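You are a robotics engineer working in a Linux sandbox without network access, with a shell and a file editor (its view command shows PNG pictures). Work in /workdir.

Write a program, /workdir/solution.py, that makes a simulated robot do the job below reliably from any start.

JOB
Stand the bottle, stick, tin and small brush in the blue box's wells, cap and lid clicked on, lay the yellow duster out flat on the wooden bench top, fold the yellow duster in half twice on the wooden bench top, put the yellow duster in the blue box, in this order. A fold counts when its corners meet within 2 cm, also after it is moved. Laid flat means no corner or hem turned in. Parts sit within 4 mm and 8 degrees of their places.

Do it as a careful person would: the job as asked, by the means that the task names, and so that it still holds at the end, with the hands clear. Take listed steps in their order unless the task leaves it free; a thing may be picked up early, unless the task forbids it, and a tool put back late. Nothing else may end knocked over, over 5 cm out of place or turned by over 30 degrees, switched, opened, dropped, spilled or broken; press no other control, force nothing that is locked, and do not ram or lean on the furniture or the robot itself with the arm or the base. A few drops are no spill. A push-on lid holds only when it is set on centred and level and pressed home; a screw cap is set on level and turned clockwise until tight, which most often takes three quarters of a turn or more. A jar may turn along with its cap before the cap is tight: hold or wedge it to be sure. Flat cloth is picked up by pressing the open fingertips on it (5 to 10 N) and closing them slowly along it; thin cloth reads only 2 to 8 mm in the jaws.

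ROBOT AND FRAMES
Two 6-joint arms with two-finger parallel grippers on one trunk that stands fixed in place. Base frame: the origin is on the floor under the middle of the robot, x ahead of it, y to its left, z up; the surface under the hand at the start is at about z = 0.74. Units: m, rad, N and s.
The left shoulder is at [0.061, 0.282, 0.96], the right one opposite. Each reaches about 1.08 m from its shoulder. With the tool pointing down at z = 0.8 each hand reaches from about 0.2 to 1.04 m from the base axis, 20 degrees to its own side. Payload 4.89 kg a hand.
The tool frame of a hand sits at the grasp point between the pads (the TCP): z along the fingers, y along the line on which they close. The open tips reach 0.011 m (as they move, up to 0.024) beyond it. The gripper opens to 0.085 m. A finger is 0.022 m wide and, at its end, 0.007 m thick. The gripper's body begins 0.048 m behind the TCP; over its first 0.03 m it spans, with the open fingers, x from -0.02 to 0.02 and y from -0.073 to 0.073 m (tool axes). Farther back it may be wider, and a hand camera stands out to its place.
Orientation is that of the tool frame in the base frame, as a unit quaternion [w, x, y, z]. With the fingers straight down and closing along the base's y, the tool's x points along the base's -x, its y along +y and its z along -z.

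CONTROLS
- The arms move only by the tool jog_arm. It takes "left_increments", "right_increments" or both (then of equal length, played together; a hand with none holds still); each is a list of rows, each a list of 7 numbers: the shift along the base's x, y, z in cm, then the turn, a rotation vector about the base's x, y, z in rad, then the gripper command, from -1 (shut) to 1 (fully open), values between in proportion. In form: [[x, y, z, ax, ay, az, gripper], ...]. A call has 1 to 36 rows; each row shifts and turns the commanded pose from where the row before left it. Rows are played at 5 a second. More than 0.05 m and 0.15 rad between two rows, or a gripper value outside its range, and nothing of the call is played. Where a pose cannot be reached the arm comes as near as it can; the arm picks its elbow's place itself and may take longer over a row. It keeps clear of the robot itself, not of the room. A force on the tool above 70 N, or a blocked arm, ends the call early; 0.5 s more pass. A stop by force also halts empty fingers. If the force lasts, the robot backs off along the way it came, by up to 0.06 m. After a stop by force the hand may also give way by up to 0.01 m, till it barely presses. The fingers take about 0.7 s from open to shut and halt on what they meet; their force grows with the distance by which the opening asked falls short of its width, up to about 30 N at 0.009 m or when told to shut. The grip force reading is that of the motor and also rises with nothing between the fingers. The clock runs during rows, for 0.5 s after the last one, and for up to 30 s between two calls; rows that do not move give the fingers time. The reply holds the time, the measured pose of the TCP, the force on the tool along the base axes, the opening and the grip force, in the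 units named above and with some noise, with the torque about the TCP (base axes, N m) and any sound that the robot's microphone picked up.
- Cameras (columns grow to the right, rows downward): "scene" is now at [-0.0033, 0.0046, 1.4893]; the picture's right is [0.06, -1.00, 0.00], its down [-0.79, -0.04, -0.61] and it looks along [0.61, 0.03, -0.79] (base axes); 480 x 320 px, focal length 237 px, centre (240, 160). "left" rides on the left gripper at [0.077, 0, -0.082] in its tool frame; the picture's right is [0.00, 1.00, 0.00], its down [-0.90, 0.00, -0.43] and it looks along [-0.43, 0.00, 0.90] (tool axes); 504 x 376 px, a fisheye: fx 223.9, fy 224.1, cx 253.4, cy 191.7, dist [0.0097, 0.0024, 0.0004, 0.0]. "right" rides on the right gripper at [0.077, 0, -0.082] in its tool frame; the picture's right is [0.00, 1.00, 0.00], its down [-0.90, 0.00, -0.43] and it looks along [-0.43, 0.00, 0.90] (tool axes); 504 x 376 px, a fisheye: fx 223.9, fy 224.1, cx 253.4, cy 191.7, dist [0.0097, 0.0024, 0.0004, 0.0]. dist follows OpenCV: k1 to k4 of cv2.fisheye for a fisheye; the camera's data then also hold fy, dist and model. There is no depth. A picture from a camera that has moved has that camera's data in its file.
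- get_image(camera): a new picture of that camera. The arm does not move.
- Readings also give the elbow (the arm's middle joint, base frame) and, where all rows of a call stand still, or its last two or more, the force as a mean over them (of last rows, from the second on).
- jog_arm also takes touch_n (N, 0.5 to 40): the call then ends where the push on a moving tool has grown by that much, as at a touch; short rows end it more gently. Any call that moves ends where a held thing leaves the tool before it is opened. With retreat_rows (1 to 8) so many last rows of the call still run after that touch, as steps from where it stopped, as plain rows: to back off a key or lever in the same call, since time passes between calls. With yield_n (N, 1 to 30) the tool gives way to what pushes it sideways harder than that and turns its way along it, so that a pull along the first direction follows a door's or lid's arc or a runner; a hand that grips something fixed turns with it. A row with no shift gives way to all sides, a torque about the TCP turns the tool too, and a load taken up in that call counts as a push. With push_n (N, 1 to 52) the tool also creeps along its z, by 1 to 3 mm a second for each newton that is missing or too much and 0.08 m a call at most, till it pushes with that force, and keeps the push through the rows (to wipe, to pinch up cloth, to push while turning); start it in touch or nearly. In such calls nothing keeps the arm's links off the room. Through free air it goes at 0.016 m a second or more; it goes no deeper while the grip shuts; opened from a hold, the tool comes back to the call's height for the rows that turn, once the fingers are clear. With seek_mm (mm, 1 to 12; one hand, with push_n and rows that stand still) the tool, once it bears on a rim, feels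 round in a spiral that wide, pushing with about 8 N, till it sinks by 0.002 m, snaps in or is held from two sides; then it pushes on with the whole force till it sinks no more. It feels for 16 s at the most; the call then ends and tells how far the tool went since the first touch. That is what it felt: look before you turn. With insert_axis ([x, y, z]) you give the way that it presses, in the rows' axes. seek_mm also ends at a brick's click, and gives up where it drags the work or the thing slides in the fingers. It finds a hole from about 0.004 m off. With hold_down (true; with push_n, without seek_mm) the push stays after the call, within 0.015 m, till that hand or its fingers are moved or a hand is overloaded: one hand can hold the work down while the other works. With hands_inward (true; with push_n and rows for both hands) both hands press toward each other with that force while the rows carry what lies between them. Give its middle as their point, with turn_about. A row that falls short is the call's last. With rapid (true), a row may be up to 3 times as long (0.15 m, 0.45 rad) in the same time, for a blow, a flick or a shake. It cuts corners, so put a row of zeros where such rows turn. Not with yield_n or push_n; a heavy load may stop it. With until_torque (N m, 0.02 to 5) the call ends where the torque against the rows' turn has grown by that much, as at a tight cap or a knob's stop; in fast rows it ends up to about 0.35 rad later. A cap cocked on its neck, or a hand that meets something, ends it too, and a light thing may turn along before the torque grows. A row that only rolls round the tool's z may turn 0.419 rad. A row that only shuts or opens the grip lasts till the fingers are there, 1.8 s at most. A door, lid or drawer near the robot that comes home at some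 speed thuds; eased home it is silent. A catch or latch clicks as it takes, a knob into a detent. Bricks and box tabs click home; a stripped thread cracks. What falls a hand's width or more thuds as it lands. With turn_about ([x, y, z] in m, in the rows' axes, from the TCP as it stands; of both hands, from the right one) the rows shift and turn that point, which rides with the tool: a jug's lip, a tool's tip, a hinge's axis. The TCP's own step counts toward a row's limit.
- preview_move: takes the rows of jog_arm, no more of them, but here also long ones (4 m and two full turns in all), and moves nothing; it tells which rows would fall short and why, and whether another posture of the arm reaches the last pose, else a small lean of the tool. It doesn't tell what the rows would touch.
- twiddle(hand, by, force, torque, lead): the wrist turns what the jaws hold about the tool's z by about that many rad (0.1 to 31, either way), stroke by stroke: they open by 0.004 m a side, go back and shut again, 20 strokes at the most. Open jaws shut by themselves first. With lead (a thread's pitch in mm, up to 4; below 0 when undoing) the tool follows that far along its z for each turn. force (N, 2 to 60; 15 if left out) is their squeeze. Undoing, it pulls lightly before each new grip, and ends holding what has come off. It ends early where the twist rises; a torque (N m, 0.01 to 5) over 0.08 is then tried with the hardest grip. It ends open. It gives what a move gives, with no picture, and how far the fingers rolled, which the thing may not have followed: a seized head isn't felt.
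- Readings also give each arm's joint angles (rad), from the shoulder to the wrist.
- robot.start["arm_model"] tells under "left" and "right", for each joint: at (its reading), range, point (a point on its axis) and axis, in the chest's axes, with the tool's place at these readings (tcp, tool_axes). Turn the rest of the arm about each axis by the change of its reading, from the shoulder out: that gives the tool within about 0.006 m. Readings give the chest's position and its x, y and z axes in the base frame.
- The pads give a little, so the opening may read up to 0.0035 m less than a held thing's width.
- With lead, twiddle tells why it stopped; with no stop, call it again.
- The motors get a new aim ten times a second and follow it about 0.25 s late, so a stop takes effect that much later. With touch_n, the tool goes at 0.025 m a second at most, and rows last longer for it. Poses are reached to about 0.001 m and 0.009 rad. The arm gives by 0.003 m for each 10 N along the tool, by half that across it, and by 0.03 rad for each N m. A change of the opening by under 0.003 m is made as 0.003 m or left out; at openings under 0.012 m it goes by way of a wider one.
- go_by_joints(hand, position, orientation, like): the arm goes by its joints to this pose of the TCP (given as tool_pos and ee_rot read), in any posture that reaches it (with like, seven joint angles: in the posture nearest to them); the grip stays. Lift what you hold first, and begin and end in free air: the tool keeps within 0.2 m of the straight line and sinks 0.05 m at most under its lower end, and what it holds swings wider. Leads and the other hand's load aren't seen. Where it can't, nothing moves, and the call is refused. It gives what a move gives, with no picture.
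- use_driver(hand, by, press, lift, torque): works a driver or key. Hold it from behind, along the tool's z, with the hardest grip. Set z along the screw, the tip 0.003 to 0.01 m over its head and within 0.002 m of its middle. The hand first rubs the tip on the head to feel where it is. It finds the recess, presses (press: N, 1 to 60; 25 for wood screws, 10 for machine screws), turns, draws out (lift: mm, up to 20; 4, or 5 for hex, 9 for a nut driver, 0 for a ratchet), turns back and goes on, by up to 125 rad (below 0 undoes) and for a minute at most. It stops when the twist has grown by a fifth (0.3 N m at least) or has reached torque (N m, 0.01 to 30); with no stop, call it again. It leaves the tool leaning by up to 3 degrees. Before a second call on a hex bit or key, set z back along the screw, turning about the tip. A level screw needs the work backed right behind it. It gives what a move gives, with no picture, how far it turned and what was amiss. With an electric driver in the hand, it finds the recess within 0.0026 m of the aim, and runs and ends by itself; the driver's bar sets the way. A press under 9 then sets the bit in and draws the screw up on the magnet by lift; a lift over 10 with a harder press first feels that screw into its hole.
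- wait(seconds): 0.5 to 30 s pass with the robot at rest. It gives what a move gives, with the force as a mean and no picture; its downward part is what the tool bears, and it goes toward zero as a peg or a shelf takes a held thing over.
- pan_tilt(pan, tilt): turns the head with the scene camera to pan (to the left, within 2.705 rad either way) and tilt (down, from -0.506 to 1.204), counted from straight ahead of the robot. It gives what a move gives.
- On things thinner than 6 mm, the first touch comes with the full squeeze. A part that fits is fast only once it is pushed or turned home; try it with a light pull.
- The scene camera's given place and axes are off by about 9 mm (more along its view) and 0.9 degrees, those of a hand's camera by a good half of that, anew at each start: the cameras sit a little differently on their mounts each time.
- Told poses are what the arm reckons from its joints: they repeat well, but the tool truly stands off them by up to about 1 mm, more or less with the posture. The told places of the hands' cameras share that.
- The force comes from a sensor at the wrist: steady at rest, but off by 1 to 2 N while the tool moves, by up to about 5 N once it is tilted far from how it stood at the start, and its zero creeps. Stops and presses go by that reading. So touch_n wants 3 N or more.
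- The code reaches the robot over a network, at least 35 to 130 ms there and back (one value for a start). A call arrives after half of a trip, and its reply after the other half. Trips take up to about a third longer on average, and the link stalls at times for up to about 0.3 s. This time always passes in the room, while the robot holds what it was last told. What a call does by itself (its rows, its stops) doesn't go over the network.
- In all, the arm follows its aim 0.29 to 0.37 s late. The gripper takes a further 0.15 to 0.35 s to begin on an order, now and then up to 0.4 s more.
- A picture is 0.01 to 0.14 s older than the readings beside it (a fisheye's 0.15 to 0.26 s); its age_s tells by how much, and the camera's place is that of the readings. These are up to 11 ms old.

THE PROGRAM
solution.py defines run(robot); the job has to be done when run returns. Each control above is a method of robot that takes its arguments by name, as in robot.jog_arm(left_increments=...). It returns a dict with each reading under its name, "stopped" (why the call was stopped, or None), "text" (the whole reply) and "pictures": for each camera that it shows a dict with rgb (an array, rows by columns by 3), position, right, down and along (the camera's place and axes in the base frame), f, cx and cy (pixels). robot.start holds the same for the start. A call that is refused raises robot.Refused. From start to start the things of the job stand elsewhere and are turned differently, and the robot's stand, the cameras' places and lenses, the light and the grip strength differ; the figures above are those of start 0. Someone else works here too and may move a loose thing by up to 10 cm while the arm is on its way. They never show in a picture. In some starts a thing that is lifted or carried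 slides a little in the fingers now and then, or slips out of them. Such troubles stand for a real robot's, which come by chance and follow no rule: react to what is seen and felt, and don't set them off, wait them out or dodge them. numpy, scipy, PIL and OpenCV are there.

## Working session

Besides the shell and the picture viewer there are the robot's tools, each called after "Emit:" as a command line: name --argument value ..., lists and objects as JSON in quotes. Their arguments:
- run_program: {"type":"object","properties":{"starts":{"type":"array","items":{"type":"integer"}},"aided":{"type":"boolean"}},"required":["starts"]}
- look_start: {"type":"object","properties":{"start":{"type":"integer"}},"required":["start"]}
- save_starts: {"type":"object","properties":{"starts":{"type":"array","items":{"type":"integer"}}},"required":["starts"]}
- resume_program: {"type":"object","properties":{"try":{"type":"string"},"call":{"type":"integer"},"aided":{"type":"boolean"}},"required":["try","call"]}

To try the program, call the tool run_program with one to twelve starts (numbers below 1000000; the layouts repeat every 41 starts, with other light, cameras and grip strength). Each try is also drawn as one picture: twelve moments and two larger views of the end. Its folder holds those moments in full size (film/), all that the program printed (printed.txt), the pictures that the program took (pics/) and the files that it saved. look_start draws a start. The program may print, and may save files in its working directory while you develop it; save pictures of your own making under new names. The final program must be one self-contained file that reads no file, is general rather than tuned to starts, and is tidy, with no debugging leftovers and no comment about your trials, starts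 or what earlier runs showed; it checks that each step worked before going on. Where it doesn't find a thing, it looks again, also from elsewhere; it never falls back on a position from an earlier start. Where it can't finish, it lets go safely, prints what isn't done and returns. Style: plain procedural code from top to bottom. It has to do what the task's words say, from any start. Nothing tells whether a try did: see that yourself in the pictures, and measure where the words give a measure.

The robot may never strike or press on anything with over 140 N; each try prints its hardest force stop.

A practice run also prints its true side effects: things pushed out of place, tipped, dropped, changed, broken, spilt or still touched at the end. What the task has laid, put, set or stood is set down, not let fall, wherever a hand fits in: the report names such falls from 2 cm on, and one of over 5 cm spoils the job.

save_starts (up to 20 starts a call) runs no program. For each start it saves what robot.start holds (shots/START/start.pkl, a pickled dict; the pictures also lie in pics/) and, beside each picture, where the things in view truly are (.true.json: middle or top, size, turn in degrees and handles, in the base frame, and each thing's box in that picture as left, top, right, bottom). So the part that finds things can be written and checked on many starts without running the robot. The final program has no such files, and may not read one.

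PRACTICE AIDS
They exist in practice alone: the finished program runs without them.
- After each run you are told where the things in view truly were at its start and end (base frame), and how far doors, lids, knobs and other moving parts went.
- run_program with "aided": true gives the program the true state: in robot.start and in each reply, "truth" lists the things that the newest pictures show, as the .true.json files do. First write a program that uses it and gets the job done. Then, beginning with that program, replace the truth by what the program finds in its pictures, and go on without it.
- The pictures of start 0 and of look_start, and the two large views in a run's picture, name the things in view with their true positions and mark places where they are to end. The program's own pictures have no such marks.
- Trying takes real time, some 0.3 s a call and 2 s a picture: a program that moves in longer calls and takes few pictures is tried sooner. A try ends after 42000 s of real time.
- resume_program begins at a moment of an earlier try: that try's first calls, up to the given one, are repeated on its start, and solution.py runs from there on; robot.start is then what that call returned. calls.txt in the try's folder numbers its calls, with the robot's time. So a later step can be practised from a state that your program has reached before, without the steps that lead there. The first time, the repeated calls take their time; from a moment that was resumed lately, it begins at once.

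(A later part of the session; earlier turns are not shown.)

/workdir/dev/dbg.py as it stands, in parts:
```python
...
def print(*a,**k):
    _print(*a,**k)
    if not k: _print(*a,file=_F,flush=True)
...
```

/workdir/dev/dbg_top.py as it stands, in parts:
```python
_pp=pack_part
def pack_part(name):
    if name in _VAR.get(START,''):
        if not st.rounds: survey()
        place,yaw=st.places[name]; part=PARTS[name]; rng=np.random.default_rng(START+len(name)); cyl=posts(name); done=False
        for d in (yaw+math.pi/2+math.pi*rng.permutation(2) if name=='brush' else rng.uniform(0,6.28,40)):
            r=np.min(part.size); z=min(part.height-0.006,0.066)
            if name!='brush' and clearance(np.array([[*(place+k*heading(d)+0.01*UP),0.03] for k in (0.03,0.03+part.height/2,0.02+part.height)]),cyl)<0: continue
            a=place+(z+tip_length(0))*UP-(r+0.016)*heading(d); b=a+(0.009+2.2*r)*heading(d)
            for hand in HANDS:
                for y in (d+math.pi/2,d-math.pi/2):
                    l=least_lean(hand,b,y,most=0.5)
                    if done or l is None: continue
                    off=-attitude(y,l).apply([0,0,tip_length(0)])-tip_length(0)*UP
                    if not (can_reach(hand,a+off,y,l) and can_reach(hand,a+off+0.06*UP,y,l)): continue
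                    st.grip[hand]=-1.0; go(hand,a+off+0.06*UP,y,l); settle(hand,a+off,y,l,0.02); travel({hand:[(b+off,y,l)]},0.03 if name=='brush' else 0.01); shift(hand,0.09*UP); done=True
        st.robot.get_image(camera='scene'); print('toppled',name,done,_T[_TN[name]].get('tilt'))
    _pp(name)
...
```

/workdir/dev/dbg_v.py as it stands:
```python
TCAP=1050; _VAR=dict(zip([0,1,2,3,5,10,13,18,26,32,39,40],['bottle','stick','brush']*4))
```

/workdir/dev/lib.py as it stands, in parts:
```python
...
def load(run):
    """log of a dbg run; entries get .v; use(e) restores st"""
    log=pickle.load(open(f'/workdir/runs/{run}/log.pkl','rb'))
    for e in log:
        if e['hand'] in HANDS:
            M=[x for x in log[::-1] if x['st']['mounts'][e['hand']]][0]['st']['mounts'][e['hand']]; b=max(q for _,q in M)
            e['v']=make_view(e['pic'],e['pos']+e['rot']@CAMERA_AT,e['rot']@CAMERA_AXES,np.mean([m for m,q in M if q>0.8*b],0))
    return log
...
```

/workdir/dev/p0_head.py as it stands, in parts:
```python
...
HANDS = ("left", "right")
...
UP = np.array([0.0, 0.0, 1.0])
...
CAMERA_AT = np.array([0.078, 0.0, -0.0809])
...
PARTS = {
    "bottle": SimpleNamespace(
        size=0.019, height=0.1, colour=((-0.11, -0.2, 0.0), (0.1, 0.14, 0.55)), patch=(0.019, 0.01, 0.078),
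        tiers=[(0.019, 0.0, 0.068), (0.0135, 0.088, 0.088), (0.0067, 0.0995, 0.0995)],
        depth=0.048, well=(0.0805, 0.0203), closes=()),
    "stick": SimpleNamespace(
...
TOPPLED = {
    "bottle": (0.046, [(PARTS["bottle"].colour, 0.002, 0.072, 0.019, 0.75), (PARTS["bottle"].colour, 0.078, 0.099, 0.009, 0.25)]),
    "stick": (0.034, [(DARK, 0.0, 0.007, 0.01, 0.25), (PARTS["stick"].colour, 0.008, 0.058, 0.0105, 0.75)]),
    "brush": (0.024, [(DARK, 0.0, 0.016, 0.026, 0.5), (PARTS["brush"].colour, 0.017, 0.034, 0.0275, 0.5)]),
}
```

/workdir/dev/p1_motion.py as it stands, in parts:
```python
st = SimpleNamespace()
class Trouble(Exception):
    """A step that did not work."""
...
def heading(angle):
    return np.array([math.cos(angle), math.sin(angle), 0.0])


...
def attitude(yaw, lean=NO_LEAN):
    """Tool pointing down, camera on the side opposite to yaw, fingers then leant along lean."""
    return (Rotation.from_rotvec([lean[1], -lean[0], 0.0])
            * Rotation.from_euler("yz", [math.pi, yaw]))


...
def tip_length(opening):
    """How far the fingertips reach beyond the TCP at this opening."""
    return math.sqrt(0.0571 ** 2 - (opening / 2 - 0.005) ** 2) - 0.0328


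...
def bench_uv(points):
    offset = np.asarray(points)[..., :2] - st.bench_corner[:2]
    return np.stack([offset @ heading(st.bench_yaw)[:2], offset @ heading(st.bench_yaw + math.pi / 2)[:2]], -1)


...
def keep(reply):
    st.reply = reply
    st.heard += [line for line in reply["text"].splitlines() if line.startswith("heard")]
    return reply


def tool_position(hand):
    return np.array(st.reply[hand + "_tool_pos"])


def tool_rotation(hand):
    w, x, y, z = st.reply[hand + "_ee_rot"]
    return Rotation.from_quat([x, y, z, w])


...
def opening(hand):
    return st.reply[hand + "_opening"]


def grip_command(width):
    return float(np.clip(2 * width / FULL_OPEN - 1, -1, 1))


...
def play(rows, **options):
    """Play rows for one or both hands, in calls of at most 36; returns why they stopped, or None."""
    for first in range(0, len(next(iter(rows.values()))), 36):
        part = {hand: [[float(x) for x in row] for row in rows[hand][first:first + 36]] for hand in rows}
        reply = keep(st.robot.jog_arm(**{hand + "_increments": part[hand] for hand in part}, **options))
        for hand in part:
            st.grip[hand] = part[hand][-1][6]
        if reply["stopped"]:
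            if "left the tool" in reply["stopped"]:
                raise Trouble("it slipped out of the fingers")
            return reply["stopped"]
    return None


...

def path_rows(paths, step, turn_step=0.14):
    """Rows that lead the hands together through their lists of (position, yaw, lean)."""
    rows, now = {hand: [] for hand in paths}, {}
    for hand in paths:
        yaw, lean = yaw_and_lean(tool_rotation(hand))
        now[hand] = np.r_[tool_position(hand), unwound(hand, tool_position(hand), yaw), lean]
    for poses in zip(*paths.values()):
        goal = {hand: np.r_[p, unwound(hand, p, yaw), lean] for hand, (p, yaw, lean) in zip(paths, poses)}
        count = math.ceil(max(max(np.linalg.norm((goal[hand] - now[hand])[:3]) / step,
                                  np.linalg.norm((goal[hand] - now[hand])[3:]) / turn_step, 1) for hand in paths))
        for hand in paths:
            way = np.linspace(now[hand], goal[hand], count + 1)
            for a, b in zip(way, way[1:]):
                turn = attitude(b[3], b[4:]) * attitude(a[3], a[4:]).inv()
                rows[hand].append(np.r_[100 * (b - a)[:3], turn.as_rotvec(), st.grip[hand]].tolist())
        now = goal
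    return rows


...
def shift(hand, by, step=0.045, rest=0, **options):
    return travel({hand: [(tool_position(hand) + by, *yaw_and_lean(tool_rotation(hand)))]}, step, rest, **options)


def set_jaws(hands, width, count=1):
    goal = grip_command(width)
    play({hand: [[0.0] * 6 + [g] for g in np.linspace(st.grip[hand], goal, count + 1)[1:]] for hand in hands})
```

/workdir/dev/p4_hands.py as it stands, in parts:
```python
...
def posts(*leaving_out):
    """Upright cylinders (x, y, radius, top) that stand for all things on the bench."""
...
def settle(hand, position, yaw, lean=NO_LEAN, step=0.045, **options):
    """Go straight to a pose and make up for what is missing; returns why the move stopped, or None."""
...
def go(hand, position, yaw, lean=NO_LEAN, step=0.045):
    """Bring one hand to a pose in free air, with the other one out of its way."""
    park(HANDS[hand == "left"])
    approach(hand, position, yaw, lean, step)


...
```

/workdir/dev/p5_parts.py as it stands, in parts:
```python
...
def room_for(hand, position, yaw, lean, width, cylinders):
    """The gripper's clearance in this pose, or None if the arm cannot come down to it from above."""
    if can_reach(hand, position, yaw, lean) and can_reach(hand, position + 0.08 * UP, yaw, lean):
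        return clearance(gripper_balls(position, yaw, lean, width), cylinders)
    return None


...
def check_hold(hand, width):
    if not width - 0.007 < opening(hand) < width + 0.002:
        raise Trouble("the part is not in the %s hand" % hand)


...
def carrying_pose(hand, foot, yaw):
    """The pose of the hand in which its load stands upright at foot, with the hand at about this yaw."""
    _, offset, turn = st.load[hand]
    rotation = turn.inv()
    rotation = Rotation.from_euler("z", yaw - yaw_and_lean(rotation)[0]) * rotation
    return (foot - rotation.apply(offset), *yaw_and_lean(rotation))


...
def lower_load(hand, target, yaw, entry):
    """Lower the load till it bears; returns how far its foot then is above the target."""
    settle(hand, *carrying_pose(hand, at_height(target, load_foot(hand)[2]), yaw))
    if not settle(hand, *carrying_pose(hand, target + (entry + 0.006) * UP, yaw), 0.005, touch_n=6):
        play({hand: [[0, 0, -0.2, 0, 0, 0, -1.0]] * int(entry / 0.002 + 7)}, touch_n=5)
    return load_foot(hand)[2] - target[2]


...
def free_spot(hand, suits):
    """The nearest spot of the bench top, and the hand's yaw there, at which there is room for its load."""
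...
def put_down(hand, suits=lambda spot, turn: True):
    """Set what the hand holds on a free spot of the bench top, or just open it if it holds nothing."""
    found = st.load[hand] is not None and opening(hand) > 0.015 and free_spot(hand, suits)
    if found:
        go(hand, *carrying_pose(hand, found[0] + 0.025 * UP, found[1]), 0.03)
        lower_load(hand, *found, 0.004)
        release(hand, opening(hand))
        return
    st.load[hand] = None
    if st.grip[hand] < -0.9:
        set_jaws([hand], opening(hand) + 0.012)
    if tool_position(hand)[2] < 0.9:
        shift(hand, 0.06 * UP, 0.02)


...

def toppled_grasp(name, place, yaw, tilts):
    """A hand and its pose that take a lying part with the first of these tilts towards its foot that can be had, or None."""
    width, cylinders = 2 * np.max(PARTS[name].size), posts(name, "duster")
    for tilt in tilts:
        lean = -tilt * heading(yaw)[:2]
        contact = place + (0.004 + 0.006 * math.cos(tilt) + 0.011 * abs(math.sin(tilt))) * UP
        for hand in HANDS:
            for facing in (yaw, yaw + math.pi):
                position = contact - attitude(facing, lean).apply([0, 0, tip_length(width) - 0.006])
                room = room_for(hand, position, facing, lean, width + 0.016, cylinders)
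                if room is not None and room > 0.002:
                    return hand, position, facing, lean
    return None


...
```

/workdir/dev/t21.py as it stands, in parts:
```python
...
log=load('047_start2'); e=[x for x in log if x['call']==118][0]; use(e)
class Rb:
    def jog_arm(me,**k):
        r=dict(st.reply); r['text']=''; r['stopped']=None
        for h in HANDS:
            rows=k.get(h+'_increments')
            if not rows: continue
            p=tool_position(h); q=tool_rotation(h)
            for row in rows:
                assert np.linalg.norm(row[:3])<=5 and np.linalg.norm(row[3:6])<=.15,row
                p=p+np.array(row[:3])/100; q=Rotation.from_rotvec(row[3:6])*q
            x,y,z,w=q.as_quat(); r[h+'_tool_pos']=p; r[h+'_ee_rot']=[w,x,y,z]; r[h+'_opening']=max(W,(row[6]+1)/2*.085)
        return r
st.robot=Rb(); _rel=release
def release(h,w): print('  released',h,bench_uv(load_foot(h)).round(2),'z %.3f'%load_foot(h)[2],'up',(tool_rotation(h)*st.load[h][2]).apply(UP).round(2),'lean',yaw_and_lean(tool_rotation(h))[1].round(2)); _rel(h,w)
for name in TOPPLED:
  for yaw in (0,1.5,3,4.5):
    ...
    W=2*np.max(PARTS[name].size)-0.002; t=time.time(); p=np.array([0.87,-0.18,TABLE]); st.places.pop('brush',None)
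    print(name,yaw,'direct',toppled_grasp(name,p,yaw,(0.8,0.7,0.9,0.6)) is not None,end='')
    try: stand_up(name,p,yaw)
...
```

```bash
cd /workdir/dev && python3 - <<'E'
s=open('p1_motion.py').read()
s=s.replace('''def path_rows(paths, step, turn_step=0.14):''','''def path_rows(paths, step):''')
s=s.replace('''        count = math.ceil(max(max(np.linalg.norm((goal[hand] - now[hand])[:3]) / step,
                                  np.linalg.norm((goal[hand] - now[hand])[3:]) / turn_step, 1) for hand in paths))
''','''        count = math.ceil(max(max(np.linalg.norm(way[:3]) / step, (abs(way[3]) + np.linalg.norm(way[4:])) / 0.145, 1)
                              for way in (goal[hand] - now[hand] for hand in paths)))
''')
s=s.replace('''        reply = keep(st.robot.jog_arm(**{hand + "_increments": part[hand] for hand in part}, **options))
''','''        try:
            reply = keep(st.robot.jog_arm(**{hand + "_increments": part[hand] for hand in part}, **options))
        except st.robot.Refused as refusal:
            raise Trouble(str(refusal)) from refusal
''')
open('p1_motion.py','w').write(s)
s=open('t21.py').read()
s=s.replace("class Rb:","class Rb:\n    Refused=RuntimeError").replace("_rel=release","_rel=release; _fs=free_spot\ndef free_spot(h,s):\n    r=_fs(h,s); print(' spot',r and bench_uv(r[0]).round(2),end=''); return r")
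open('t21.py','w').write(s)
E
python3 t21.py
```

```text
bottle 0 direct Falsebottle 1.5 direct Truebottle 3 direct Truebottle 4.5 direct Truestick 0 direct Falsestick 1.5 direct Truestick 3 direct Truestick 4.5 direct Truebrush 0 direct Falsebrush 1.5 direct Truebrush 3 direct Truebrush 4.5 direct True
```

```bash
cd /workdir/dev && sed -i 's/^for name in TOPPLED:/import lib; lib.release=release; lib.free_spot=free_spot\nfor name in TOPPLED:/' t21.py && python3 t21.py && ./build.sh dbg.py dbg_cloth.py dbg_var.py dbg_v.py dbg_top.py && python3 smoke.py 0 39 2>&1 | grep ok
```

```text
bottle 0 direct False spot [0.53 0.31]  released right [0.53 0.31] z 0.732 up [-0. -0.  1.] lean [0. 0.]
bottle 1.5 direct True spot [0.53 0.31]  released right [0.53 0.31] z 0.732 up [0. 0. 1.] lean [0.07 0.97]
bottle 3 direct True spot [0.51 0.29]  released left [0.51 0.29] z 0.732 up [-0.  0.  1.] lean [-0.09 -0.77]
bottle 4.5 direct True spot [0.53 0.29]  released right [0.53 0.29] z 0.732 up [-0. -0.  1.] lean [ 0.43 -0.64]
stick 0 direct False spot [0.53 0.31]  released right [0.53 0.31] z 0.732 up [-0. -0.  1.] lean [0. 0.]
stick 1.5 direct True spot Nonestick 3 direct True spot [0.51 0.29]  released left [0.51 0.29] z 0.732 up [-0. -0.  1.] lean [-0.09 -0.77]
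stick 4.5 direct True spot [0.53 0.29]  released right [0.53 0.29] z 0.732 up [0. 0. 1.] lean [ 0.43 -0.64]
brush 0 direct False spot [0.53 0.31]  released right [0.53 0.31] z 0.732 up [-0. -0.  1.] lean [0. 0.]
brush 1.5 direct True spot Nonebrush 3 direct True spot [0.51 0.31]  released left [0.51 0.31] z 0.732 up [ 0. -0.  1.] lean [ 0.49 -0.6 ]
brush 4.5 direct True spot [0.53 0.29]  released right [0.53 0.29] z 0.732 up [-0. -0.  1.] lean [ 0.43 -0.64]
1807 ../solution.py
0 ok, time 277
39 ok, time 277
```

```bash
cd /workdir/dev && python3 - <<'E'
s=open('p5_parts.py').read()
a=s.index('    found = st.load[hand] is not None'); b=s.index('    st.load[hand] = None\n    if st.grip[hand] < -0.9')
s=s[:a]+'''    if st.load[hand] is not None and opening(hand) > 0.015:
        found = free_spot(hand, suits)
        if found:
            go(hand, *carrying_pose(hand, found[0] + 0.025 * UP, found[1]), 0.03)
            lower_load(hand, *found, 0.004)
        else:
            play({hand: [[0, 0, -0.4, 0, 0, 0, -1.0]] * 60}, touch_n=5)
        release(hand, opening(hand))
        return
'''+s[b:]
a=s.index('def toppled_grasp'); b=s.index('def pack_part')
s=s[:a]+'''def toppled_grasp(name, place, yaw, to_stand):
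    """A hand and its pose that take a lying part, or None; to stand it up, the fingers must point well towards its foot."""
    width, cylinders = 2 * np.max(PARTS[name].size), posts(name, "duster")
    for tilt in (0.8, 0.7, 0.9, 0.6, 1.0) if to_stand else sorted(np.arange(-9, 6) / 10, key=abs):
        lean = -tilt * heading(yaw)[:2]
        contact = place + (0.004 + 0.006 * math.cos(tilt) + 0.011 * abs(math.sin(tilt))) * UP
        for facing in (yaw, yaw + math.pi):
            position = contact - attitude(facing, lean).apply([0, 0, tip_length(width) - 0.006])
            camera_above_foot = (position + attitude(facing, lean).apply(CAMERA_AT) - place) @ heading(yaw) + TOPPLED[name][0]
            for hand in HANDS:
                room = room_for(hand, position, facing, lean, width + 0.016, cylinders)
                if room is not None and room > 0.002 and (camera_above_foot > 0.04 or not to_stand):
                    return hand, position, facing, lean
    return None


def stand_up(name, place, yaw):
    """Take a lying part and stand it on the bench top; or first lay it where a hand can take it that way."""
    width, direct = 2 * np.max(PARTS[name].size), toppled_grasp(name, place, yaw, True)
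    grasp = direct or toppled_grasp(name, place, yaw, False)
    if grasp is None:
        raise Trouble("there is no way to take hold of the lying %s" % name)
    hand, position, facing, lean = grasp
    st.grip[hand] = grip_command(width + 0.016)
    go(hand, position + 0.05 * UP, facing, lean)
    settle(hand, position, facing, lean, 0.005, touch_n=8)
    set_jaws([hand], 0.0)
    check_hold(hand, width)
    foot, rotation = place, Rotation.from_euler("z", yaw)
    if direct:
        foot = place + np.min(PARTS[name].size) * UP - TOPPLED[name][0] * heading(yaw)
        rotation = Rotation.from_euler("zyz", [math.pi / 2, math.pi / 2, yaw])
    to_tool = tool_rotation(hand).inv()
    st.load[hand] = name, to_tool.apply(foot - tool_position(hand)) * [1, 0, 1], to_tool * rotation
    shift(hand, 0.08 * UP, 0.02)
    put_down(hand, lambda spot, turn: direct or toppled_grasp(name, spot, yaw + turn, True))


'''+s[b:]
open('p5_parts.py','w').write(s)
E
sed -i 's/(0.8,0.7,0.9,0.6))/True)/' t21.py; python3 t21.py && ./build.sh dbg.py dbg_cloth.py dbg_var.py dbg_v.py dbg_top.py && python3 smoke.py 0 39 2>&1 | grep ok
```

```text
bottle 0 direct False spot [0.53 0.31]  released right [0.53 0.31] z 0.732 up [-0. -0.  1.] lean [0. 0.]
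bottle 1.5 direct True spot [0.53 0.31]  released right [0.53 0.31] z 0.732 up [-0. -0.  1.] lean [0.07 0.97]
bottle 3 direct True spot [0.51 0.29]  released left [0.51 0.29] z 0.732 up [-0.  0.  1.] lean [-0.09 -0.77]
bottle 4.5 direct True spot [0.53 0.29]  released right [0.53 0.29] z 0.732 up [-0. -0.  1.] lean [ 0.43 -0.64]
stick 0 direct False spot [0.53 0.31]  released right [0.53 0.31] z 0.732 up [-0. -0.  1.] lean [0. 0.]
stick 1.5 direct True spot [0.53 0.31]  released right [0.53 0.31] z 0.732 up [-0.  0.  1.] lean [0.07 0.97]
stick 3 direct True spot [0.51 0.29]  released left [0.51 0.29] z 0.732 up [-0. -0.  1.] lean [-0.09 -0.77]
stick 4.5 direct True spot [0.53 0.29]  released right [0.53 0.29] z 0.732 up [0. 0. 1.] lean [ 0.43 -0.64]
brush 0 direct False spot [0.53 0.31]  released right [0.53 0.31] z 0.732 up [-0. -0.  1.] lean [0. 0.]
brush 1.5 direct True spot [0.53 0.31]  released right [0.53 0.31] z 0.732 up [-0. -0.  1.] lean [0.07 0.97]
brush 3 direct True spot [0.53 0.31]  released left [0.53 0.31] z 0.732 up [0. 0. 1.] lean [ 0.55 -0.67]
brush 4.5 direct True spot [0.53 0.29]  released right [0.53 0.29] z 0.732 up [-0.  0.  1.] lean [ 0.48 -0.72]
1810 ../solution.py
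0 ok, time 277
39 ok, time 277
```

Emit:
run_program --starts '[0,1,2,3,5,10,13,18,26,32,39,40]' --aided true

```text
start 0: the program ran to its end; ended at 762 s after 399 calls; force stops 0; side effects: none; picture: runs/048_start0/film.png
truly, at the start (base frame, m): cleaner bottle middle [0.538, 0.165, 0.79], turned -14.0 degrees; filler stick middle [0.855, -0.075, 0.769], turned 116.0 degrees; wax tin middle [0.64, 0.012, 0.759], turned -47.0 degrees; seam brush middle [0.957, 0.1, 0.757], turned 68.0 degrees; bottle cap middle [0.581, 0.09, 0.753], turned -45.0 degrees; tin lid middle [0.828, 0.036, 0.745], turned -30.0 degrees; yellow duster middle [0.667, 0.14, 0.759], its own corners [[0.689, 0.196, 0.75], [0.762, 0.181, 0.745], [0.595, 0.08, 0.741], [0.57, 0.142, 0.741]], 26% lying open; wooden bench top top [1.064, -0.308, 0.74], turned -45.0 degrees; blue box top [0.471, -0.047, 0.744], turned -45.0 degrees; green tray middle [0.636, -0.325, 0.752], turned -45.0 degrees; care kit box middle [0.499, -0.074, 0.756], turned -45.0 degrees
truly, at the end (base frame, m): cleaner bottle middle [0.636, -0.099, 0.804], turned 64.0 degrees; filler stick middle [0.6, -0.133, 0.783], turned 146.0 degrees; wax tin middle [0.561, -0.174, 0.773], turned 73.0 degrees; seam brush middle [0.518, -0.216, 0.771], turned -45.0 degrees; bottle cap middle [0.636, -0.099, 0.846], turned -15.0 degrees; tin lid middle [0.561, -0.174, 0.79], turned 30.0 degrees; yellow duster middle [0.462, -0.038, 0.75], its own corners [[0.565, -0.036, 0.745], [0.555, -0.035, 0.745], [0.571, -0.051, 0.745], [0.565, -0.051, 0.745]], 25% lying open; wooden bench top top [1.064, -0.308, 0.74], turned -45.0 degrees; blue box top [0.472, -0.047, 0.744], turned -45.0 degrees; green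 tray middle [0.636, -0.325, 0.752], turned -45.0 degrees
toppled bottle True 0
bottle: the bottle is not where it was
cap: the duster lay on the cap
F1 pairs 5 5 seen 154 314 6
F2 spread 10 seen 156 159 11
BOX spread 23 seen 148 160 15

start 1: the program ran to its end; ended at 596 s after 353 calls; force stops 0; side effects: duster on the floor; picture: runs/048_start1/film.png
truly, at the start (base frame, m): cleaner bottle middle [0.847, -0.181, 0.79], turned -179.0 degrees; filler stick middle [0.767, -0.067, 0.769], turned 86.0 degrees; wax tin middle [0.643, -0.044, 0.759], turned -47.0 degrees; seam brush middle [0.768, -0.149, 0.757], turned 54.0 degrees; bottle cap middle [0.836, -0.016, 0.753], turned -96.0 degrees; tin lid middle [0.72, -0.106, 0.745], turned -52.0 degrees; yellow duster middle [0.666, 0.069, 0.758], its own corners [[0.689, 0.125, 0.75], [0.762, 0.111, 0.744], [0.594, 0.008, 0.741], [0.57, 0.071, 0.741]], 25% lying open; wooden bench top top [1.064, -0.378, 0.74], turned -45.0 degrees; blue box top [0.471, -0.118, 0.744], turned -45.0 degrees; green tray middle [0.636, -0.396, 0.752], turned -45.0 degrees; care kit box middle [0.499, -0.145, 0.756], turned -45.0 degrees
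truly, at the end (base frame, m): cleaner bottle middle [0.636, -0.171, 0.804], turned -135.0 degrees; filler stick middle [0.599, -0.206, 0.783], turned 160.0 degrees; wax tin middle [0.562, -0.244, 0.773], turned 78.0 degrees; seam brush middle [0.518, -0.287, 0.771], turned -45.0 degrees; bottle cap middle [0.636, -0.171, 0.846], turned -36.0 degrees; tin lid middle [0.562, -0.244, 0.79], turned 23.0 degrees; yellow duster middle [0.56, 0.202, 0.013], its own corners [[0.658, 0.229, 0.001], [0.423, 0.147, 0.019], [0.474, 0.209, 0.018], [0.597, 0.239, 0.012]], 28% lying open; wooden bench top top [1.064, -0.378, 0.74], turned -45.0 degrees; blue box top [0.473, -0.117, 0.744], turned -46.0 degrees; green tray middle [0.636, -0.396, 0.752], turned -45.0 degrees; care kit box middle [0.5, -0.145, 0.756], turned -46.0 degrees
toppled stick True 1
  [187] STOP stopped in row 13 (left hand): it sank and bears again, or is held from two sides; the com
duster: the duster is not to be seen
duster: the duster is not to be seen
duster: the duster is not to be seen
duster: the duster is not to be seen
duster: the duster is not to be seen
duster: the duster is not to be seen
duster: the duster is not to be seen
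duster: the duster is not to be seen
duster: the duster is not to be seen
duster: the duster is not to be seen
Not done: the duster is not folded and in the box

start 2: the program ran to its end; ended at 698 s after 286 calls; force stops 0; side effects: none; picture: runs/048_start2/film.png
truly, at the start (base frame, m): cleaner bottle middle [0.597, 0.216, 0.79], turned -53.0 degrees; filler stick middle [0.89, 0.126, 0.769], turned -162.0 degrees; wax tin middle [0.71, 0.031, 0.759], turned -15.0 degrees; seam brush middle [0.829, -0.189, 0.757], turned 104.0 degrees; bottle cap middle [0.617, 0.126, 0.753], turned -45.0 degrees; tin lid middle [0.919, 0.04, 0.745], turned 136.0 degrees; yellow duster middle [0.703, 0.175, 0.758], its own corners [[0.724, 0.231, 0.75], [0.797, 0.217, 0.745], [0.631, 0.114, 0.741], [0.606, 0.177, 0.741]], 26% lying open; wooden bench top top [1.1, -0.272, 0.74], turned -45.0 degrees; blue box top [0.507, -0.012, 0.744], turned -45.0 degrees; care kit box middle [0.534, -0.039, 0.756], turned -45.0 degrees; green tray middle [0.672, -0.29, 0.752], turned -45.0 degrees
truly, at the end (base frame, m): cleaner bottle middle [0.67, -0.062, 0.804], turned 10.0 degrees; filler stick middle [0.634, -0.098, 0.783], turned -101.0 degrees; wax tin middle [0.596, -0.137, 0.773], turned 61.0 degrees; seam brush middle [0.871, -0.174, 0.757], turned 108.0 degrees; bottle cap middle [0.617, 0.126, 0.753], turned -45.0 degrees; tin lid middle [0.919, 0.04, 0.745], turned 136.0 degrees; yellow duster middle [0.703, 0.175, 0.758], its own corners [[0.724, 0.231, 0.75], [0.797, 0.217, 0.745], [0.631, 0.114, 0.741], [0.606, 0.177, 0.741]], 26% lying open; wooden bench top top [1.1, -0.272, 0.74], turned -45.0 degrees; blue box top [0.507,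 -0.012, 0.744], turned -45.0 degrees; green tray middle [0.672, -0.29, 0.752], turned -45.0 degrees
  [28] STOP stopped in row 5 (left hand): the held thing left the tool; the commanded pose is now the 
bottle: it slipped out of the fingers
toppled brush True 0
  [139] STOP stopped in row 4 (right hand): the held thing left the tool; the commanded pose is now the
brush: it slipped out of the fingers
brush: the brush was not found
brush: the brush was not found
brush: the brush was not found
brush: the brush was not found
brush: the brush was not found
brush: the brush was not found
brush: the brush was not found
brush: the brush was not found
Not done: the brush is not in the box

start 3: the program ran to its end; ended at 952 s after 466 calls; force stops 0; side effects: none; picture: runs/048_start3/film.png
truly, at the start (base frame, m): cleaner bottle middle [0.558, 0.1, 0.79], turned -55.0 degrees; filler stick middle [0.712, -0.04, 0.769], turned -98.0 degrees; wax tin middle [0.833, 0.028, 0.759], turned -64.0 degrees; seam brush middle [0.781, -0.229, 0.757], turned -124.0 degrees; bottle cap middle [0.965, 0.135, 0.753], turned 58.0 degrees; tin lid middle [0.639, 0.192, 0.745], turned 114.0 degrees; yellow duster middle [0.702, 0.104, 0.757], its own corners [[0.724, 0.16, 0.75], [0.797, 0.146, 0.744], [0.629, 0.045, 0.741], [0.605, 0.107, 0.741]], 26% lying open; wooden bench top top [1.1, -0.343, 0.74], turned -45.0 degrees; blue box top [0.507, -0.082, 0.744], turned -45.0 degrees; green tray middle [0.672, -0.36, 0.752], turned -45.0 degrees; care kit box middle [0.534, -0.109, 0.756], turned -45.0 degrees
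truly, at the end (base frame, m): cleaner bottle middle [0.674, -0.134, 0.804], turned 4.0 degrees; filler stick middle [0.638, -0.17, 0.783], turned -24.0 degrees; wax tin middle [0.597, -0.208, 0.773], turned 18.0 degrees; seam brush middle [0.555, -0.251, 0.771], turned 135.0 degrees; bottle cap middle [0.674, -0.134, 0.846], turned 119.0 degrees; tin lid middle [0.597, -0.208, 0.79], turned 174.0 degrees; yellow duster middle [0.497, -0.08, 0.751], its own corners [[0.607, -0.074, 0.752], [0.582, -0.079, 0.744], [0.598, -0.082, 0.745], [0.595, -0.089, 0.754]], 26% lying open; wooden bench top top [1.1, -0.343, 0.74], turned -45.0 degrees; blue box top [0.51, -0.083, 0.744], turned -45.0 degrees; green tray middle [0.672, -0.36, 0.752], turned -45.0 degrees
toppled bottle True 0
bottle: the bottle is not where it was
duster: the hands do not hold two neighbouring corners
  [248] SHORT  left hand out of reach: row 1 (row 1: joint 3 at its end (1 is at the shoulder); short by 0.013 m and 0.0 rad) right_tool_pos: [0.7221,
F1 pairs 11 16 seen 154 316 15
F2 spread 26 seen 155 157 8
BOX spread 27 seen 154 160 8

start 5: the program ran to its end; ended at 954 s after 477 calls; force stops 0; side effects: none; picture: runs/048_start5/film.png
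truly, at the start (base frame, m): cleaner bottle middle [0.88, 0.007, 0.79], turned -112.0 degrees; filler stick middle [0.581, 0.223, 0.769], turned 16.0 degrees; wax tin middle [0.64, 0.021, 0.759], turned -37.0 degrees; seam brush middle [0.816, 0.138, 0.757], turned 113.0 degrees; bottle cap middle [0.761, -0.177, 0.753], turned -145.0 degrees; tin lid middle [0.819, -0.069, 0.745], turned -42.0 degrees; yellow duster middle [0.666, 0.14, 0.758], its own corners [[0.689, 0.196, 0.75], [0.762, 0.182, 0.744], [0.594, 0.081, 0.741], [0.569, 0.142, 0.741]], 26% lying open; wooden bench top top [1.064, -0.307, 0.74], turned -45.0 degrees; blue box top [0.471, -0.047, 0.744], turned -45.0 degrees; green tray middle [0.636, -0.325, 0.752], turned -45.0 degrees; care kit box middle [0.499, -0.074, 0.756], turned -45.0 degrees
truly, at the end (base frame, m): cleaner bottle middle [0.636, -0.098, 0.804], turned -53.0 degrees; filler stick middle [0.599, -0.133, 0.783], turned 64.0 degrees; wax tin middle [0.561, -0.174, 0.773], turned 82.0 degrees; seam brush middle [0.519, -0.216, 0.771], turned 136.0 degrees; bottle cap middle [0.636, -0.098, 0.846], turned -115.0 degrees; tin lid middle [0.561, -0.174, 0.79], turned 33.0 degrees; yellow duster middle [0.464, -0.044, 0.751], its own corners [[0.563, -0.042, 0.745], [0.571, -0.052, 0.754], [0.572, -0.057, 0.756], [0.55, -0.023, 0.745]], 25% lying open; wooden bench top top [1.064, -0.307, 0.74], turned -45.0 degrees; blue box top [0.472, -0.047, 0.744], turned -45.0 degrees; green tray middle [0.636, -0.325, 0.752], turned -45.0 degrees
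toppled stick True 0
  [151] STOP stopped in row 10 (right hand): it sank and bears again, or is held from two sides; the co
  [226] SHORT right hand out of reach: row 9 (row 9: joint 3 at its end (1 is at the shoulder); short by 0.001 m and 0.0 rad) right joints allow a tur
duster: the jaws did not catch the duster's edge
F1 pairs 11 11 seen 154 314 9
F2 spread 16 seen 158 158 5
BOX spread 42 seen 156 156 4

start 10: the program ran to its end; ended at 915 s after 467 calls; force stops 0; side effects: none; picture: runs/048_start10/film.png
truly, at the start (base frame, m): cleaner bottle middle [0.548, 0.176, 0.79], turned -42.0 degrees; filler stick middle [0.755, -0.18, 0.769], turned -65.0 degrees; wax tin middle [0.709, 0.051, 0.759], turned -56.0 degrees; seam brush middle [1.03, 0.12, 0.757], turned -90.0 degrees; bottle cap middle [0.687, 0.3, 0.753], turned -42.0 degrees; tin lid middle [0.859, -0.028, 0.745], turned 31.0 degrees; yellow duster middle [0.702, 0.175, 0.757], its own corners [[0.724, 0.231, 0.75], [0.797, 0.217, 0.744], [0.629, 0.116, 0.741], [0.605, 0.178, 0.741]], 26% lying open; wooden bench top top [1.1, -0.272, 0.74], turned -45.0 degrees; blue box top [0.507, -0.012, 0.744], turned -45.0 degrees; care kit box middle [0.534, -0.039, 0.756], turned -45.0 degrees; green tray middle [0.672, -0.29, 0.752], turned -45.0 degrees
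truly, at the end (base frame, m): cleaner bottle middle [0.673, -0.064, 0.804], turned 15.0 degrees; filler stick middle [0.637, -0.1, 0.783], turned -35.0 degrees; wax tin middle [0.598, -0.137, 0.773], turned 73.0 degrees; seam brush middle [0.556, -0.18, 0.771], turned -45.0 degrees; bottle cap middle [0.673, -0.064, 0.846], turned 63.0 degrees; tin lid middle [0.598, -0.137, 0.79], turned 61.0 degrees; yellow duster middle [0.499, -0.011, 0.749], its own corners [[0.59, -0.002, 0.745], [0.577, -0.019, 0.744], [0.606, -0.026, 0.745], [0.604, -0.022, 0.748]], 25% lying open; wooden bench top top [1.1, -0.272, 0.74], turned -45.0 degrees; blue box top [0.509, -0.013, 0.744], turned -45.0 degrees; green tray middle [0.672, -0.29, 0.752], turned -45.0 degrees
  [82] STOP stopped in row 7 (left hand): the held thing left the tool; the commanded pose is now the 
  [82] heard: thud
tin: it slipped out of the fingers
toppled brush False 0
  [283] SHORT right hand out of reach: row 9 (row 9: joint 3 at its end (1 is at the shoulder); short by 0.002 m and 0.0 rad) right joints allow a tur
F1 pairs 8 13 seen 155 309 8
F2 spread 9 seen 160 160 6
BOX spread 30 seen 149 157 7

start 13: the program ran to its end; ended at 480 s after 135 calls; force stops 0; side effects: ck bottle on the floor; picture: runs/048_start13/film.png
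truly, at the start (base frame, m): cleaner bottle middle [0.48, 0.116, 0.79], turned -97.0 degrees; filler stick middle [0.649, -0.08, 0.769], turned 32.0 degrees; wax tin middle [0.769, 0.101, 0.759], turned 51.0 degrees; seam brush middle [0.683, -0.026, 0.757], turned 1.0 degrees; bottle cap middle [0.552, 0.162, 0.753], turned -112.0 degrees; tin lid middle [0.771, -0.266, 0.745], turned -127.0 degrees; yellow duster middle [0.631, 0.104, 0.757], its own corners [[0.654, 0.16, 0.75], [0.726, 0.146, 0.744], [0.559, 0.045, 0.741], [0.534, 0.107, 0.741]], 26% lying open; wooden bench top top [1.029, -0.343, 0.74], turned -45.0 degrees; blue box top [0.436, -0.082, 0.744], turned -45.0 degrees; green tray middle [0.601, -0.361, 0.752], turned -45.0 degrees; care kit box middle [0.463, -0.11, 0.756], turned -45.0 degrees
truly, at the end (base frame, m): cleaner bottle middle [0.138, 0.448, 0.019], turned -135.0 degrees; filler stick middle [0.649, -0.08, 0.769], turned 32.0 degrees; wax tin middle [0.769, 0.101, 0.759], turned 51.0 degrees; seam brush middle [0.683, -0.026, 0.757], turned 1.0 degrees; bottle cap middle [0.552, 0.162, 0.753], turned -112.0 degrees; tin lid middle [0.771, -0.266, 0.745], turned -127.0 degrees; yellow duster middle [0.631, 0.104, 0.757], its own corners [[0.654, 0.16, 0.75], [0.726, 0.146, 0.744], [0.559, 0.045, 0.741], [0.534, 0.107, 0.741]], 26% lying open; wooden bench top top [1.029, -0.343, 0.74], turned -45.0 degrees; blue box top [0.436, -0.082, 0.744], turned -45.0 degrees; green tray middle [0.601, -0.361, 0.752], turned -45.0 degrees
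  [18] heard: thud
toppled bottle True 90
bottle: the bottle is not where it was
bottle: the bottle was not found
bottle: the bottle was not found
bottle: the bottle was not found
bottle: the bottle was not found
bottle: the bottle was not found
bottle: the bottle was not found
bottle: the bottle was not found
bottle: the bottle was not found
Not done: the bottle is not in the box

start 18: the program ran to its end; ended at 1015 s after 511 calls; force stops 0; side effects: none; picture: runs/048_start18/film.png
truly, at the start (base frame, m): cleaner bottle middle [0.601, 0.134, 0.79], turned -35.0 degrees; filler stick middle [0.926, -0.094, 0.769], turned -58.0 degrees; wax tin middle [0.827, -0.173, 0.759], turned 163.0 degrees; seam brush middle [0.911, 0.081, 0.757], turned 27.0 degrees; bottle cap middle [0.652, 0.091, 0.753], turned -45.0 degrees; tin lid middle [0.74, 0.013, 0.745], turned -54.0 degrees; yellow duster middle [0.738, 0.14, 0.758], its own corners [[0.76, 0.196, 0.75], [0.832, 0.182, 0.745], [0.666, 0.078, 0.741], [0.641, 0.142, 0.741]], 26% lying open; wooden bench top top [1.135, -0.307, 0.74], turned -45.0 degrees; blue box top [0.542, -0.047, 0.744], turned -45.0 degrees; green tray middle [0.707, -0.325, 0.752], turned -45.0 degrees; care kit box middle [0.569, -0.074, 0.756], turned -45.0 degrees
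truly, at the end (base frame, m): cleaner bottle middle [0.709, -0.1, 0.804], turned 42.0 degrees; filler stick middle [0.671, -0.133, 0.783], turned -26.0 degrees; wax tin middle [0.633, -0.172, 0.773], turned -168.0 degrees; seam brush middle [0.589, -0.215, 0.771], turned -47.0 degrees; bottle cap middle [0.709, -0.1, 0.846], turned 15.0 degrees; tin lid middle [0.633, -0.172, 0.79], turned 61.0 degrees; yellow duster middle [0.539, -0.045, 0.753], its own corners [[0.646, -0.035, 0.745], [0.595, -0.082, 0.745], [0.604, -0.077, 0.751], [0.598, -0.013, 0.758]], 25% lying open; wooden bench top top [1.135, -0.307, 0.74], turned -45.0 degrees; blue box top [0.545, -0.045, 0.744], turned -46.0 degrees; green tray middle [0.707, -0.325, 0.752], turned -45.0 degrees
toppled stick True 0
cap: the duster lay on the cap
  [255] SHORT right hand out of reach: row 8 (row 8: joint 3 at its end (1 is at the shoulder); short by 0.001 m and 0.0 rad) right joints allow a tur
  [270] STOP stopped in row 12 (left hand): the held thing left the tool; the commanded pose is now the
duster: it slipped out of the fingers
  [271] SHORT right hand out of reach: row 3 (row 3: joint 3 at its end (1 is at the shoulder); short by 0.019 m and 0.0 rad) left joints allow a turn
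  [292] SHORT right hand out of reach: row 9 (row 9: joint 3 at its end (1 is at the shoulder); short by 0.0 m and 0.0 rad) right joints allow a turn 
  [333] SHORT right hand out of reach: row 9 (row 9: joint 3 at its end (1 is at the shoulder); short by 0.005 m and 0.0 rad) right joints allow a tur
F1 pairs 58 80 seen 154 301 12
F2 spread 61 seen 149 159 12
BOX spread 70 seen 157 152 13

start 26: the program ran to its end; ended at 1062 s after 519 calls; force stops 0; side effects: duster is still touched; picture: runs/048_start26/film.png
truly, at the start (base frame, m): cleaner bottle middle [0.577, 0.207, 0.79], turned -41.0 degrees; filler stick middle [0.796, -0.139, 0.769], turned -92.0 degrees; wax tin middle [0.616, -0.016, 0.759], turned -47.0 degrees; seam brush middle [0.671, -0.185, 0.757], turned 140.0 degrees; bottle cap middle [1.032, 0.063, 0.753], turned 94.0 degrees; tin lid middle [0.743, -0.008, 0.745], turned 13.0 degrees; yellow duster middle [0.631, 0.104, 0.757], its own corners [[0.654, 0.16, 0.75], [0.726, 0.146, 0.744], [0.559, 0.045, 0.741], [0.534, 0.107, 0.741]], 26% lying open; wooden bench top top [1.029, -0.343, 0.74], turned -45.0 degrees; blue box top [0.436, -0.082, 0.744], turned -45.0 degrees; care kit box middle [0.463, -0.11, 0.756], turned -45.0 degrees; green tray middle [0.601, -0.361, 0.752], turned -45.0 degrees
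truly, at the end (base frame, m): cleaner bottle middle [0.602, -0.134, 0.804], turned 19.0 degrees; filler stick middle [0.565, -0.169, 0.783], turned -62.0 degrees; wax tin middle [0.525, -0.21, 0.773], turned 96.0 degrees; seam brush middle [0.484, -0.251, 0.771], turned -45.0 degrees; bottle cap middle [0.602, -0.134, 0.846], turned 156.0 degrees; tin lid middle [0.525, -0.21, 0.79], turned 74.0 degrees; yellow duster middle [0.719, 0.18, 0.751], its own corners [[0.798, -0.007, 0.741], [0.664, 0.16, 0.741], [0.707, 0.396, 0.78], [0.682, 0.147, 0.75]], 39% lying open; wooden bench top top [1.029, -0.343, 0.74], turned -45.0 degrees; blue box top [0.437, -0.083, 0.744], turned -45.0 degrees; care kit box middle [0.464, -0.11, 0.756], turned -45.0 degrees
toppled brush True 0
  [146] STOP stopped in row 11 (left hand): it sank and bears again, or is held from two sides; the com
F1 pairs 8 9 seen 155 315 7
F2 spread 34 seen 155 163 29
duster: the corners of the folded duster do not meet
time cap

start 32: the program ran to its end; ended at 1065 s after 473 calls; force stops 0; side effects: duster is still touched; picture: runs/048_start32/film.png
truly, at the start (base frame, m): cleaner bottle middle [0.528, 0.125, 0.79], turned 125.0 degrees; filler stick middle [0.809, -0.014, 0.769], turned 104.0 degrees; wax tin middle [0.919, 0.035, 0.759], turned 154.0 degrees; seam brush middle [0.729, -0.137, 0.757], turned -137.0 degrees; bottle cap middle [0.589, 0.051, 0.753], turned -44.0 degrees; tin lid middle [0.663, 0.006, 0.745], turned -35.0 degrees; yellow duster middle [0.666, 0.14, 0.758], its own corners [[0.689, 0.196, 0.75], [0.762, 0.181, 0.744], [0.595, 0.082, 0.741], [0.569, 0.142, 0.741]], 26% lying open; wooden bench top top [1.064, -0.307, 0.74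], turned -45.0 degrees; blue box top [0.471, -0.047, 0.744], turned -45.0 degrees; green tray middle [0.636, -0.325, 0.752], turned -45.0 degrees; care kit box middle [0.499, -0.074, 0.756], turned -45.0 degrees
truly, at the end (base frame, m): cleaner bottle middle [0.637, -0.098, 0.804], turned -164.0 degrees; filler stick middle [0.6, -0.134, 0.783], turned 164.0 degrees; wax tin middle [0.562, -0.173, 0.773], turned -146.0 degrees; seam brush middle [0.519, -0.216, 0.771], turned 135.0 degrees; bottle cap middle [0.637, -0.098, 0.846], turned 1.0 degrees; tin lid middle [0.562, -0.173, 0.79], turned 38.0 degrees; yellow duster middle [0.763, 0.238, 0.754], its own corners [[0.784, 0.23, 0.741], [0.745, 0.425, 0.809], [0.795, 0.18, 0.744], [0.757, 0.041, 0.743]], 46% lying open; wooden bench top top [1.064, -0.307, 0.74], turned -45.0 degrees; blue box top [0.472, -0.047, 0.744], turned -45.0 degrees; care kit box middle [0.499, -0.074, 0.756], turned -45.0 degrees
toppled bottle True 0
bottle: the bottle is not where it was
cap: the duster lay on the cap
  [218] STOP stopped in row 12 (left hand): it sank and bears again, or is held from two sides; the com
duster: the jaws did not catch the duster's edge
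  [441] STOP stopped in row 4 (right hand): the held thing left the tool; the commanded pose is now the
duster: it slipped out of the fingers
time cap

start 39: the program ran to its end; ended at 388 s after 155 calls; force stops 0; side effects: none; picture: runs/048_start39/film.png
truly, at the start (base frame, m): cleaner bottle middle [0.828, -0.15, 0.79], turned -136.0 degrees; filler stick middle [0.918, -0.148, 0.769], turned 134.0 degrees; wax tin middle [0.727, -0.044, 0.759], turned -52.0 degrees; seam brush middle [0.983, -0.078, 0.757], turned -44.0 degrees; bottle cap middle [0.654, 0.14, 0.753], turned 6.0 degrees; tin lid middle [0.864, -0.076, 0.745], turned 19.0 degrees; yellow duster middle [0.737, 0.069, 0.758], its own corners [[0.76, 0.125, 0.75], [0.832, 0.111, 0.744], [0.665, 0.01, 0.741], [0.64, 0.072, 0.741]], 26% lying open; wooden bench top top [1.135, -0.378, 0.74], turned -45.0 degrees; blue box top [0.542, -0.118, 0.744], turned -45.0 degrees; green tray middle [0.707, -0.396, 0.752], turned -45.0 degrees; care kit box middle [0.569, -0.145, 0.756], turned -45.0 degrees
truly, at the end (base frame, m): cleaner bottle middle [0.706, -0.169, 0.804], turned -106.0 degrees; filler stick middle [0.95, -0.155, 0.75], turned 76.0 degrees; wax tin middle [0.727, -0.044, 0.759], turned -52.0 degrees; seam brush middle [0.983, -0.078, 0.757], turned -44.0 degrees; bottle cap middle [0.654, 0.14, 0.753], turned 6.0 degrees; tin lid middle [0.864, -0.076, 0.745], turned 19.0 degrees; yellow duster middle [0.737, 0.069, 0.758], its own corners [[0.76, 0.125, 0.75], [0.832, 0.111, 0.744], [0.665, 0.01, 0.741], [0.64, 0.072, 0.741]], 26% lying open; wooden bench top top [1.135, -0.378, 0.74], turned -45.0 degrees; blue box top [0.542, -0.118, 0.744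], turned -45.0 degrees; green tray middle [0.707, -0.396, 0.752], turned -45.0 degrees
toppled stick True 90
stick: the part is not in the right hand
stick: the left hand cannot reach [ 1.   -0.2   0.88]
stick: the left hand cannot reach [ 1.   -0.2   0.88]
stick: the left hand cannot reach [ 1.   -0.2   0.88]
stick: the left hand cannot reach [ 1.   -0.2   0.88]
stick: the left hand cannot reach [ 1.   -0.2   0.88]
stick: the left hand cannot reach [ 1.   -0.2   0.88]
stick: the left hand cannot reach [ 1.   -0.2   0.88]
stick: the left hand cannot reach [ 1.   -0.2   0.88]
Not done: the stick is not in the box

start 40: the program ran to its end; ended at 1065 s after 513 calls; force stops 0; side effects: duster is still touched; picture: runs/048_start40/film.png
truly, at the start (base frame, m): cleaner bottle middle [0.808, -0.133, 0.79], turned -158.0 degrees; filler stick middle [0.742, -0.217, 0.769], turned -78.0 degrees; wax tin middle [0.806, 0.092, 0.759], turned -58.0 degrees; seam brush middle [0.83, -0.036, 0.757], turned 27.0 degrees; bottle cap middle [0.684, 0.048, 0.753], turned -80.0 degrees; tin lid middle [0.73, -0.003, 0.745], turned -42.0 degrees; yellow duster middle [0.702, 0.174, 0.757], its own corners [[0.724, 0.231, 0.75], [0.797, 0.217, 0.744], [0.629, 0.116, 0.741], [0.605, 0.178, 0.741]], 27% lying open; wooden bench top top [1.1, -0.272, 0.74], turned -45.0 degrees; blue box top [0.507, -0.012, 0.744], turned -45.0 degrees; care kit box middle [0.534, -0.039, 0.756], turned -45.0 degrees; green tray middle [0.672, -0.29, 0.752], turned -45.0 degrees
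truly, at the end (base frame, m): cleaner bottle middle [0.674, -0.063, 0.804], turned -117.0 degrees; filler stick middle [0.637, -0.1, 0.783], turned -33.0 degrees; wax tin middle [0.596, -0.138, 0.773], turned 27.0 degrees; seam brush middle [0.556, -0.182, 0.771], turned -45.0 degrees; bottle cap middle [0.674, -0.063, 0.846], turned 39.0 degrees; tin lid middle [0.596, -0.138, 0.79], turned 4.0 degrees; yellow duster middle [0.799, 0.273, 0.753], its own corners [[0.831, 0.293, 0.741], [0.777, 0.465, 0.798], [0.708, 0.179, 0.741], [0.877, 0.1, 0.742]], 41% lying open; wooden bench top top [1.1, -0.272, 0.74], turned -45.0 degrees; blue box top [0.509, -0.013, 0.744], turned -45.0 degrees; care kit box middle [0.536, -0.041, 0.756], turned -45.0 degrees
toppled brush True 0
duster: the hands do not hold two neighbouring corners
  [238] SHORT right hand out of reach: row 3 (row 3: joint 3 at its end (1 is at the shoulder); short by 0.012 m and 0.0 rad) left joints allow a turn
  [287] STOP stopped in row 4 (right hand): the held thing left the tool; the commanded pose is now the
duster: it slipped out of the fingers
F1 pairs 11 12 seen 156 315 6
F2 spread 14 seen 156 156 7
BOX spread 61 seen 159 171 17
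duster: the corners of the folded duster do not meet
time cap
```

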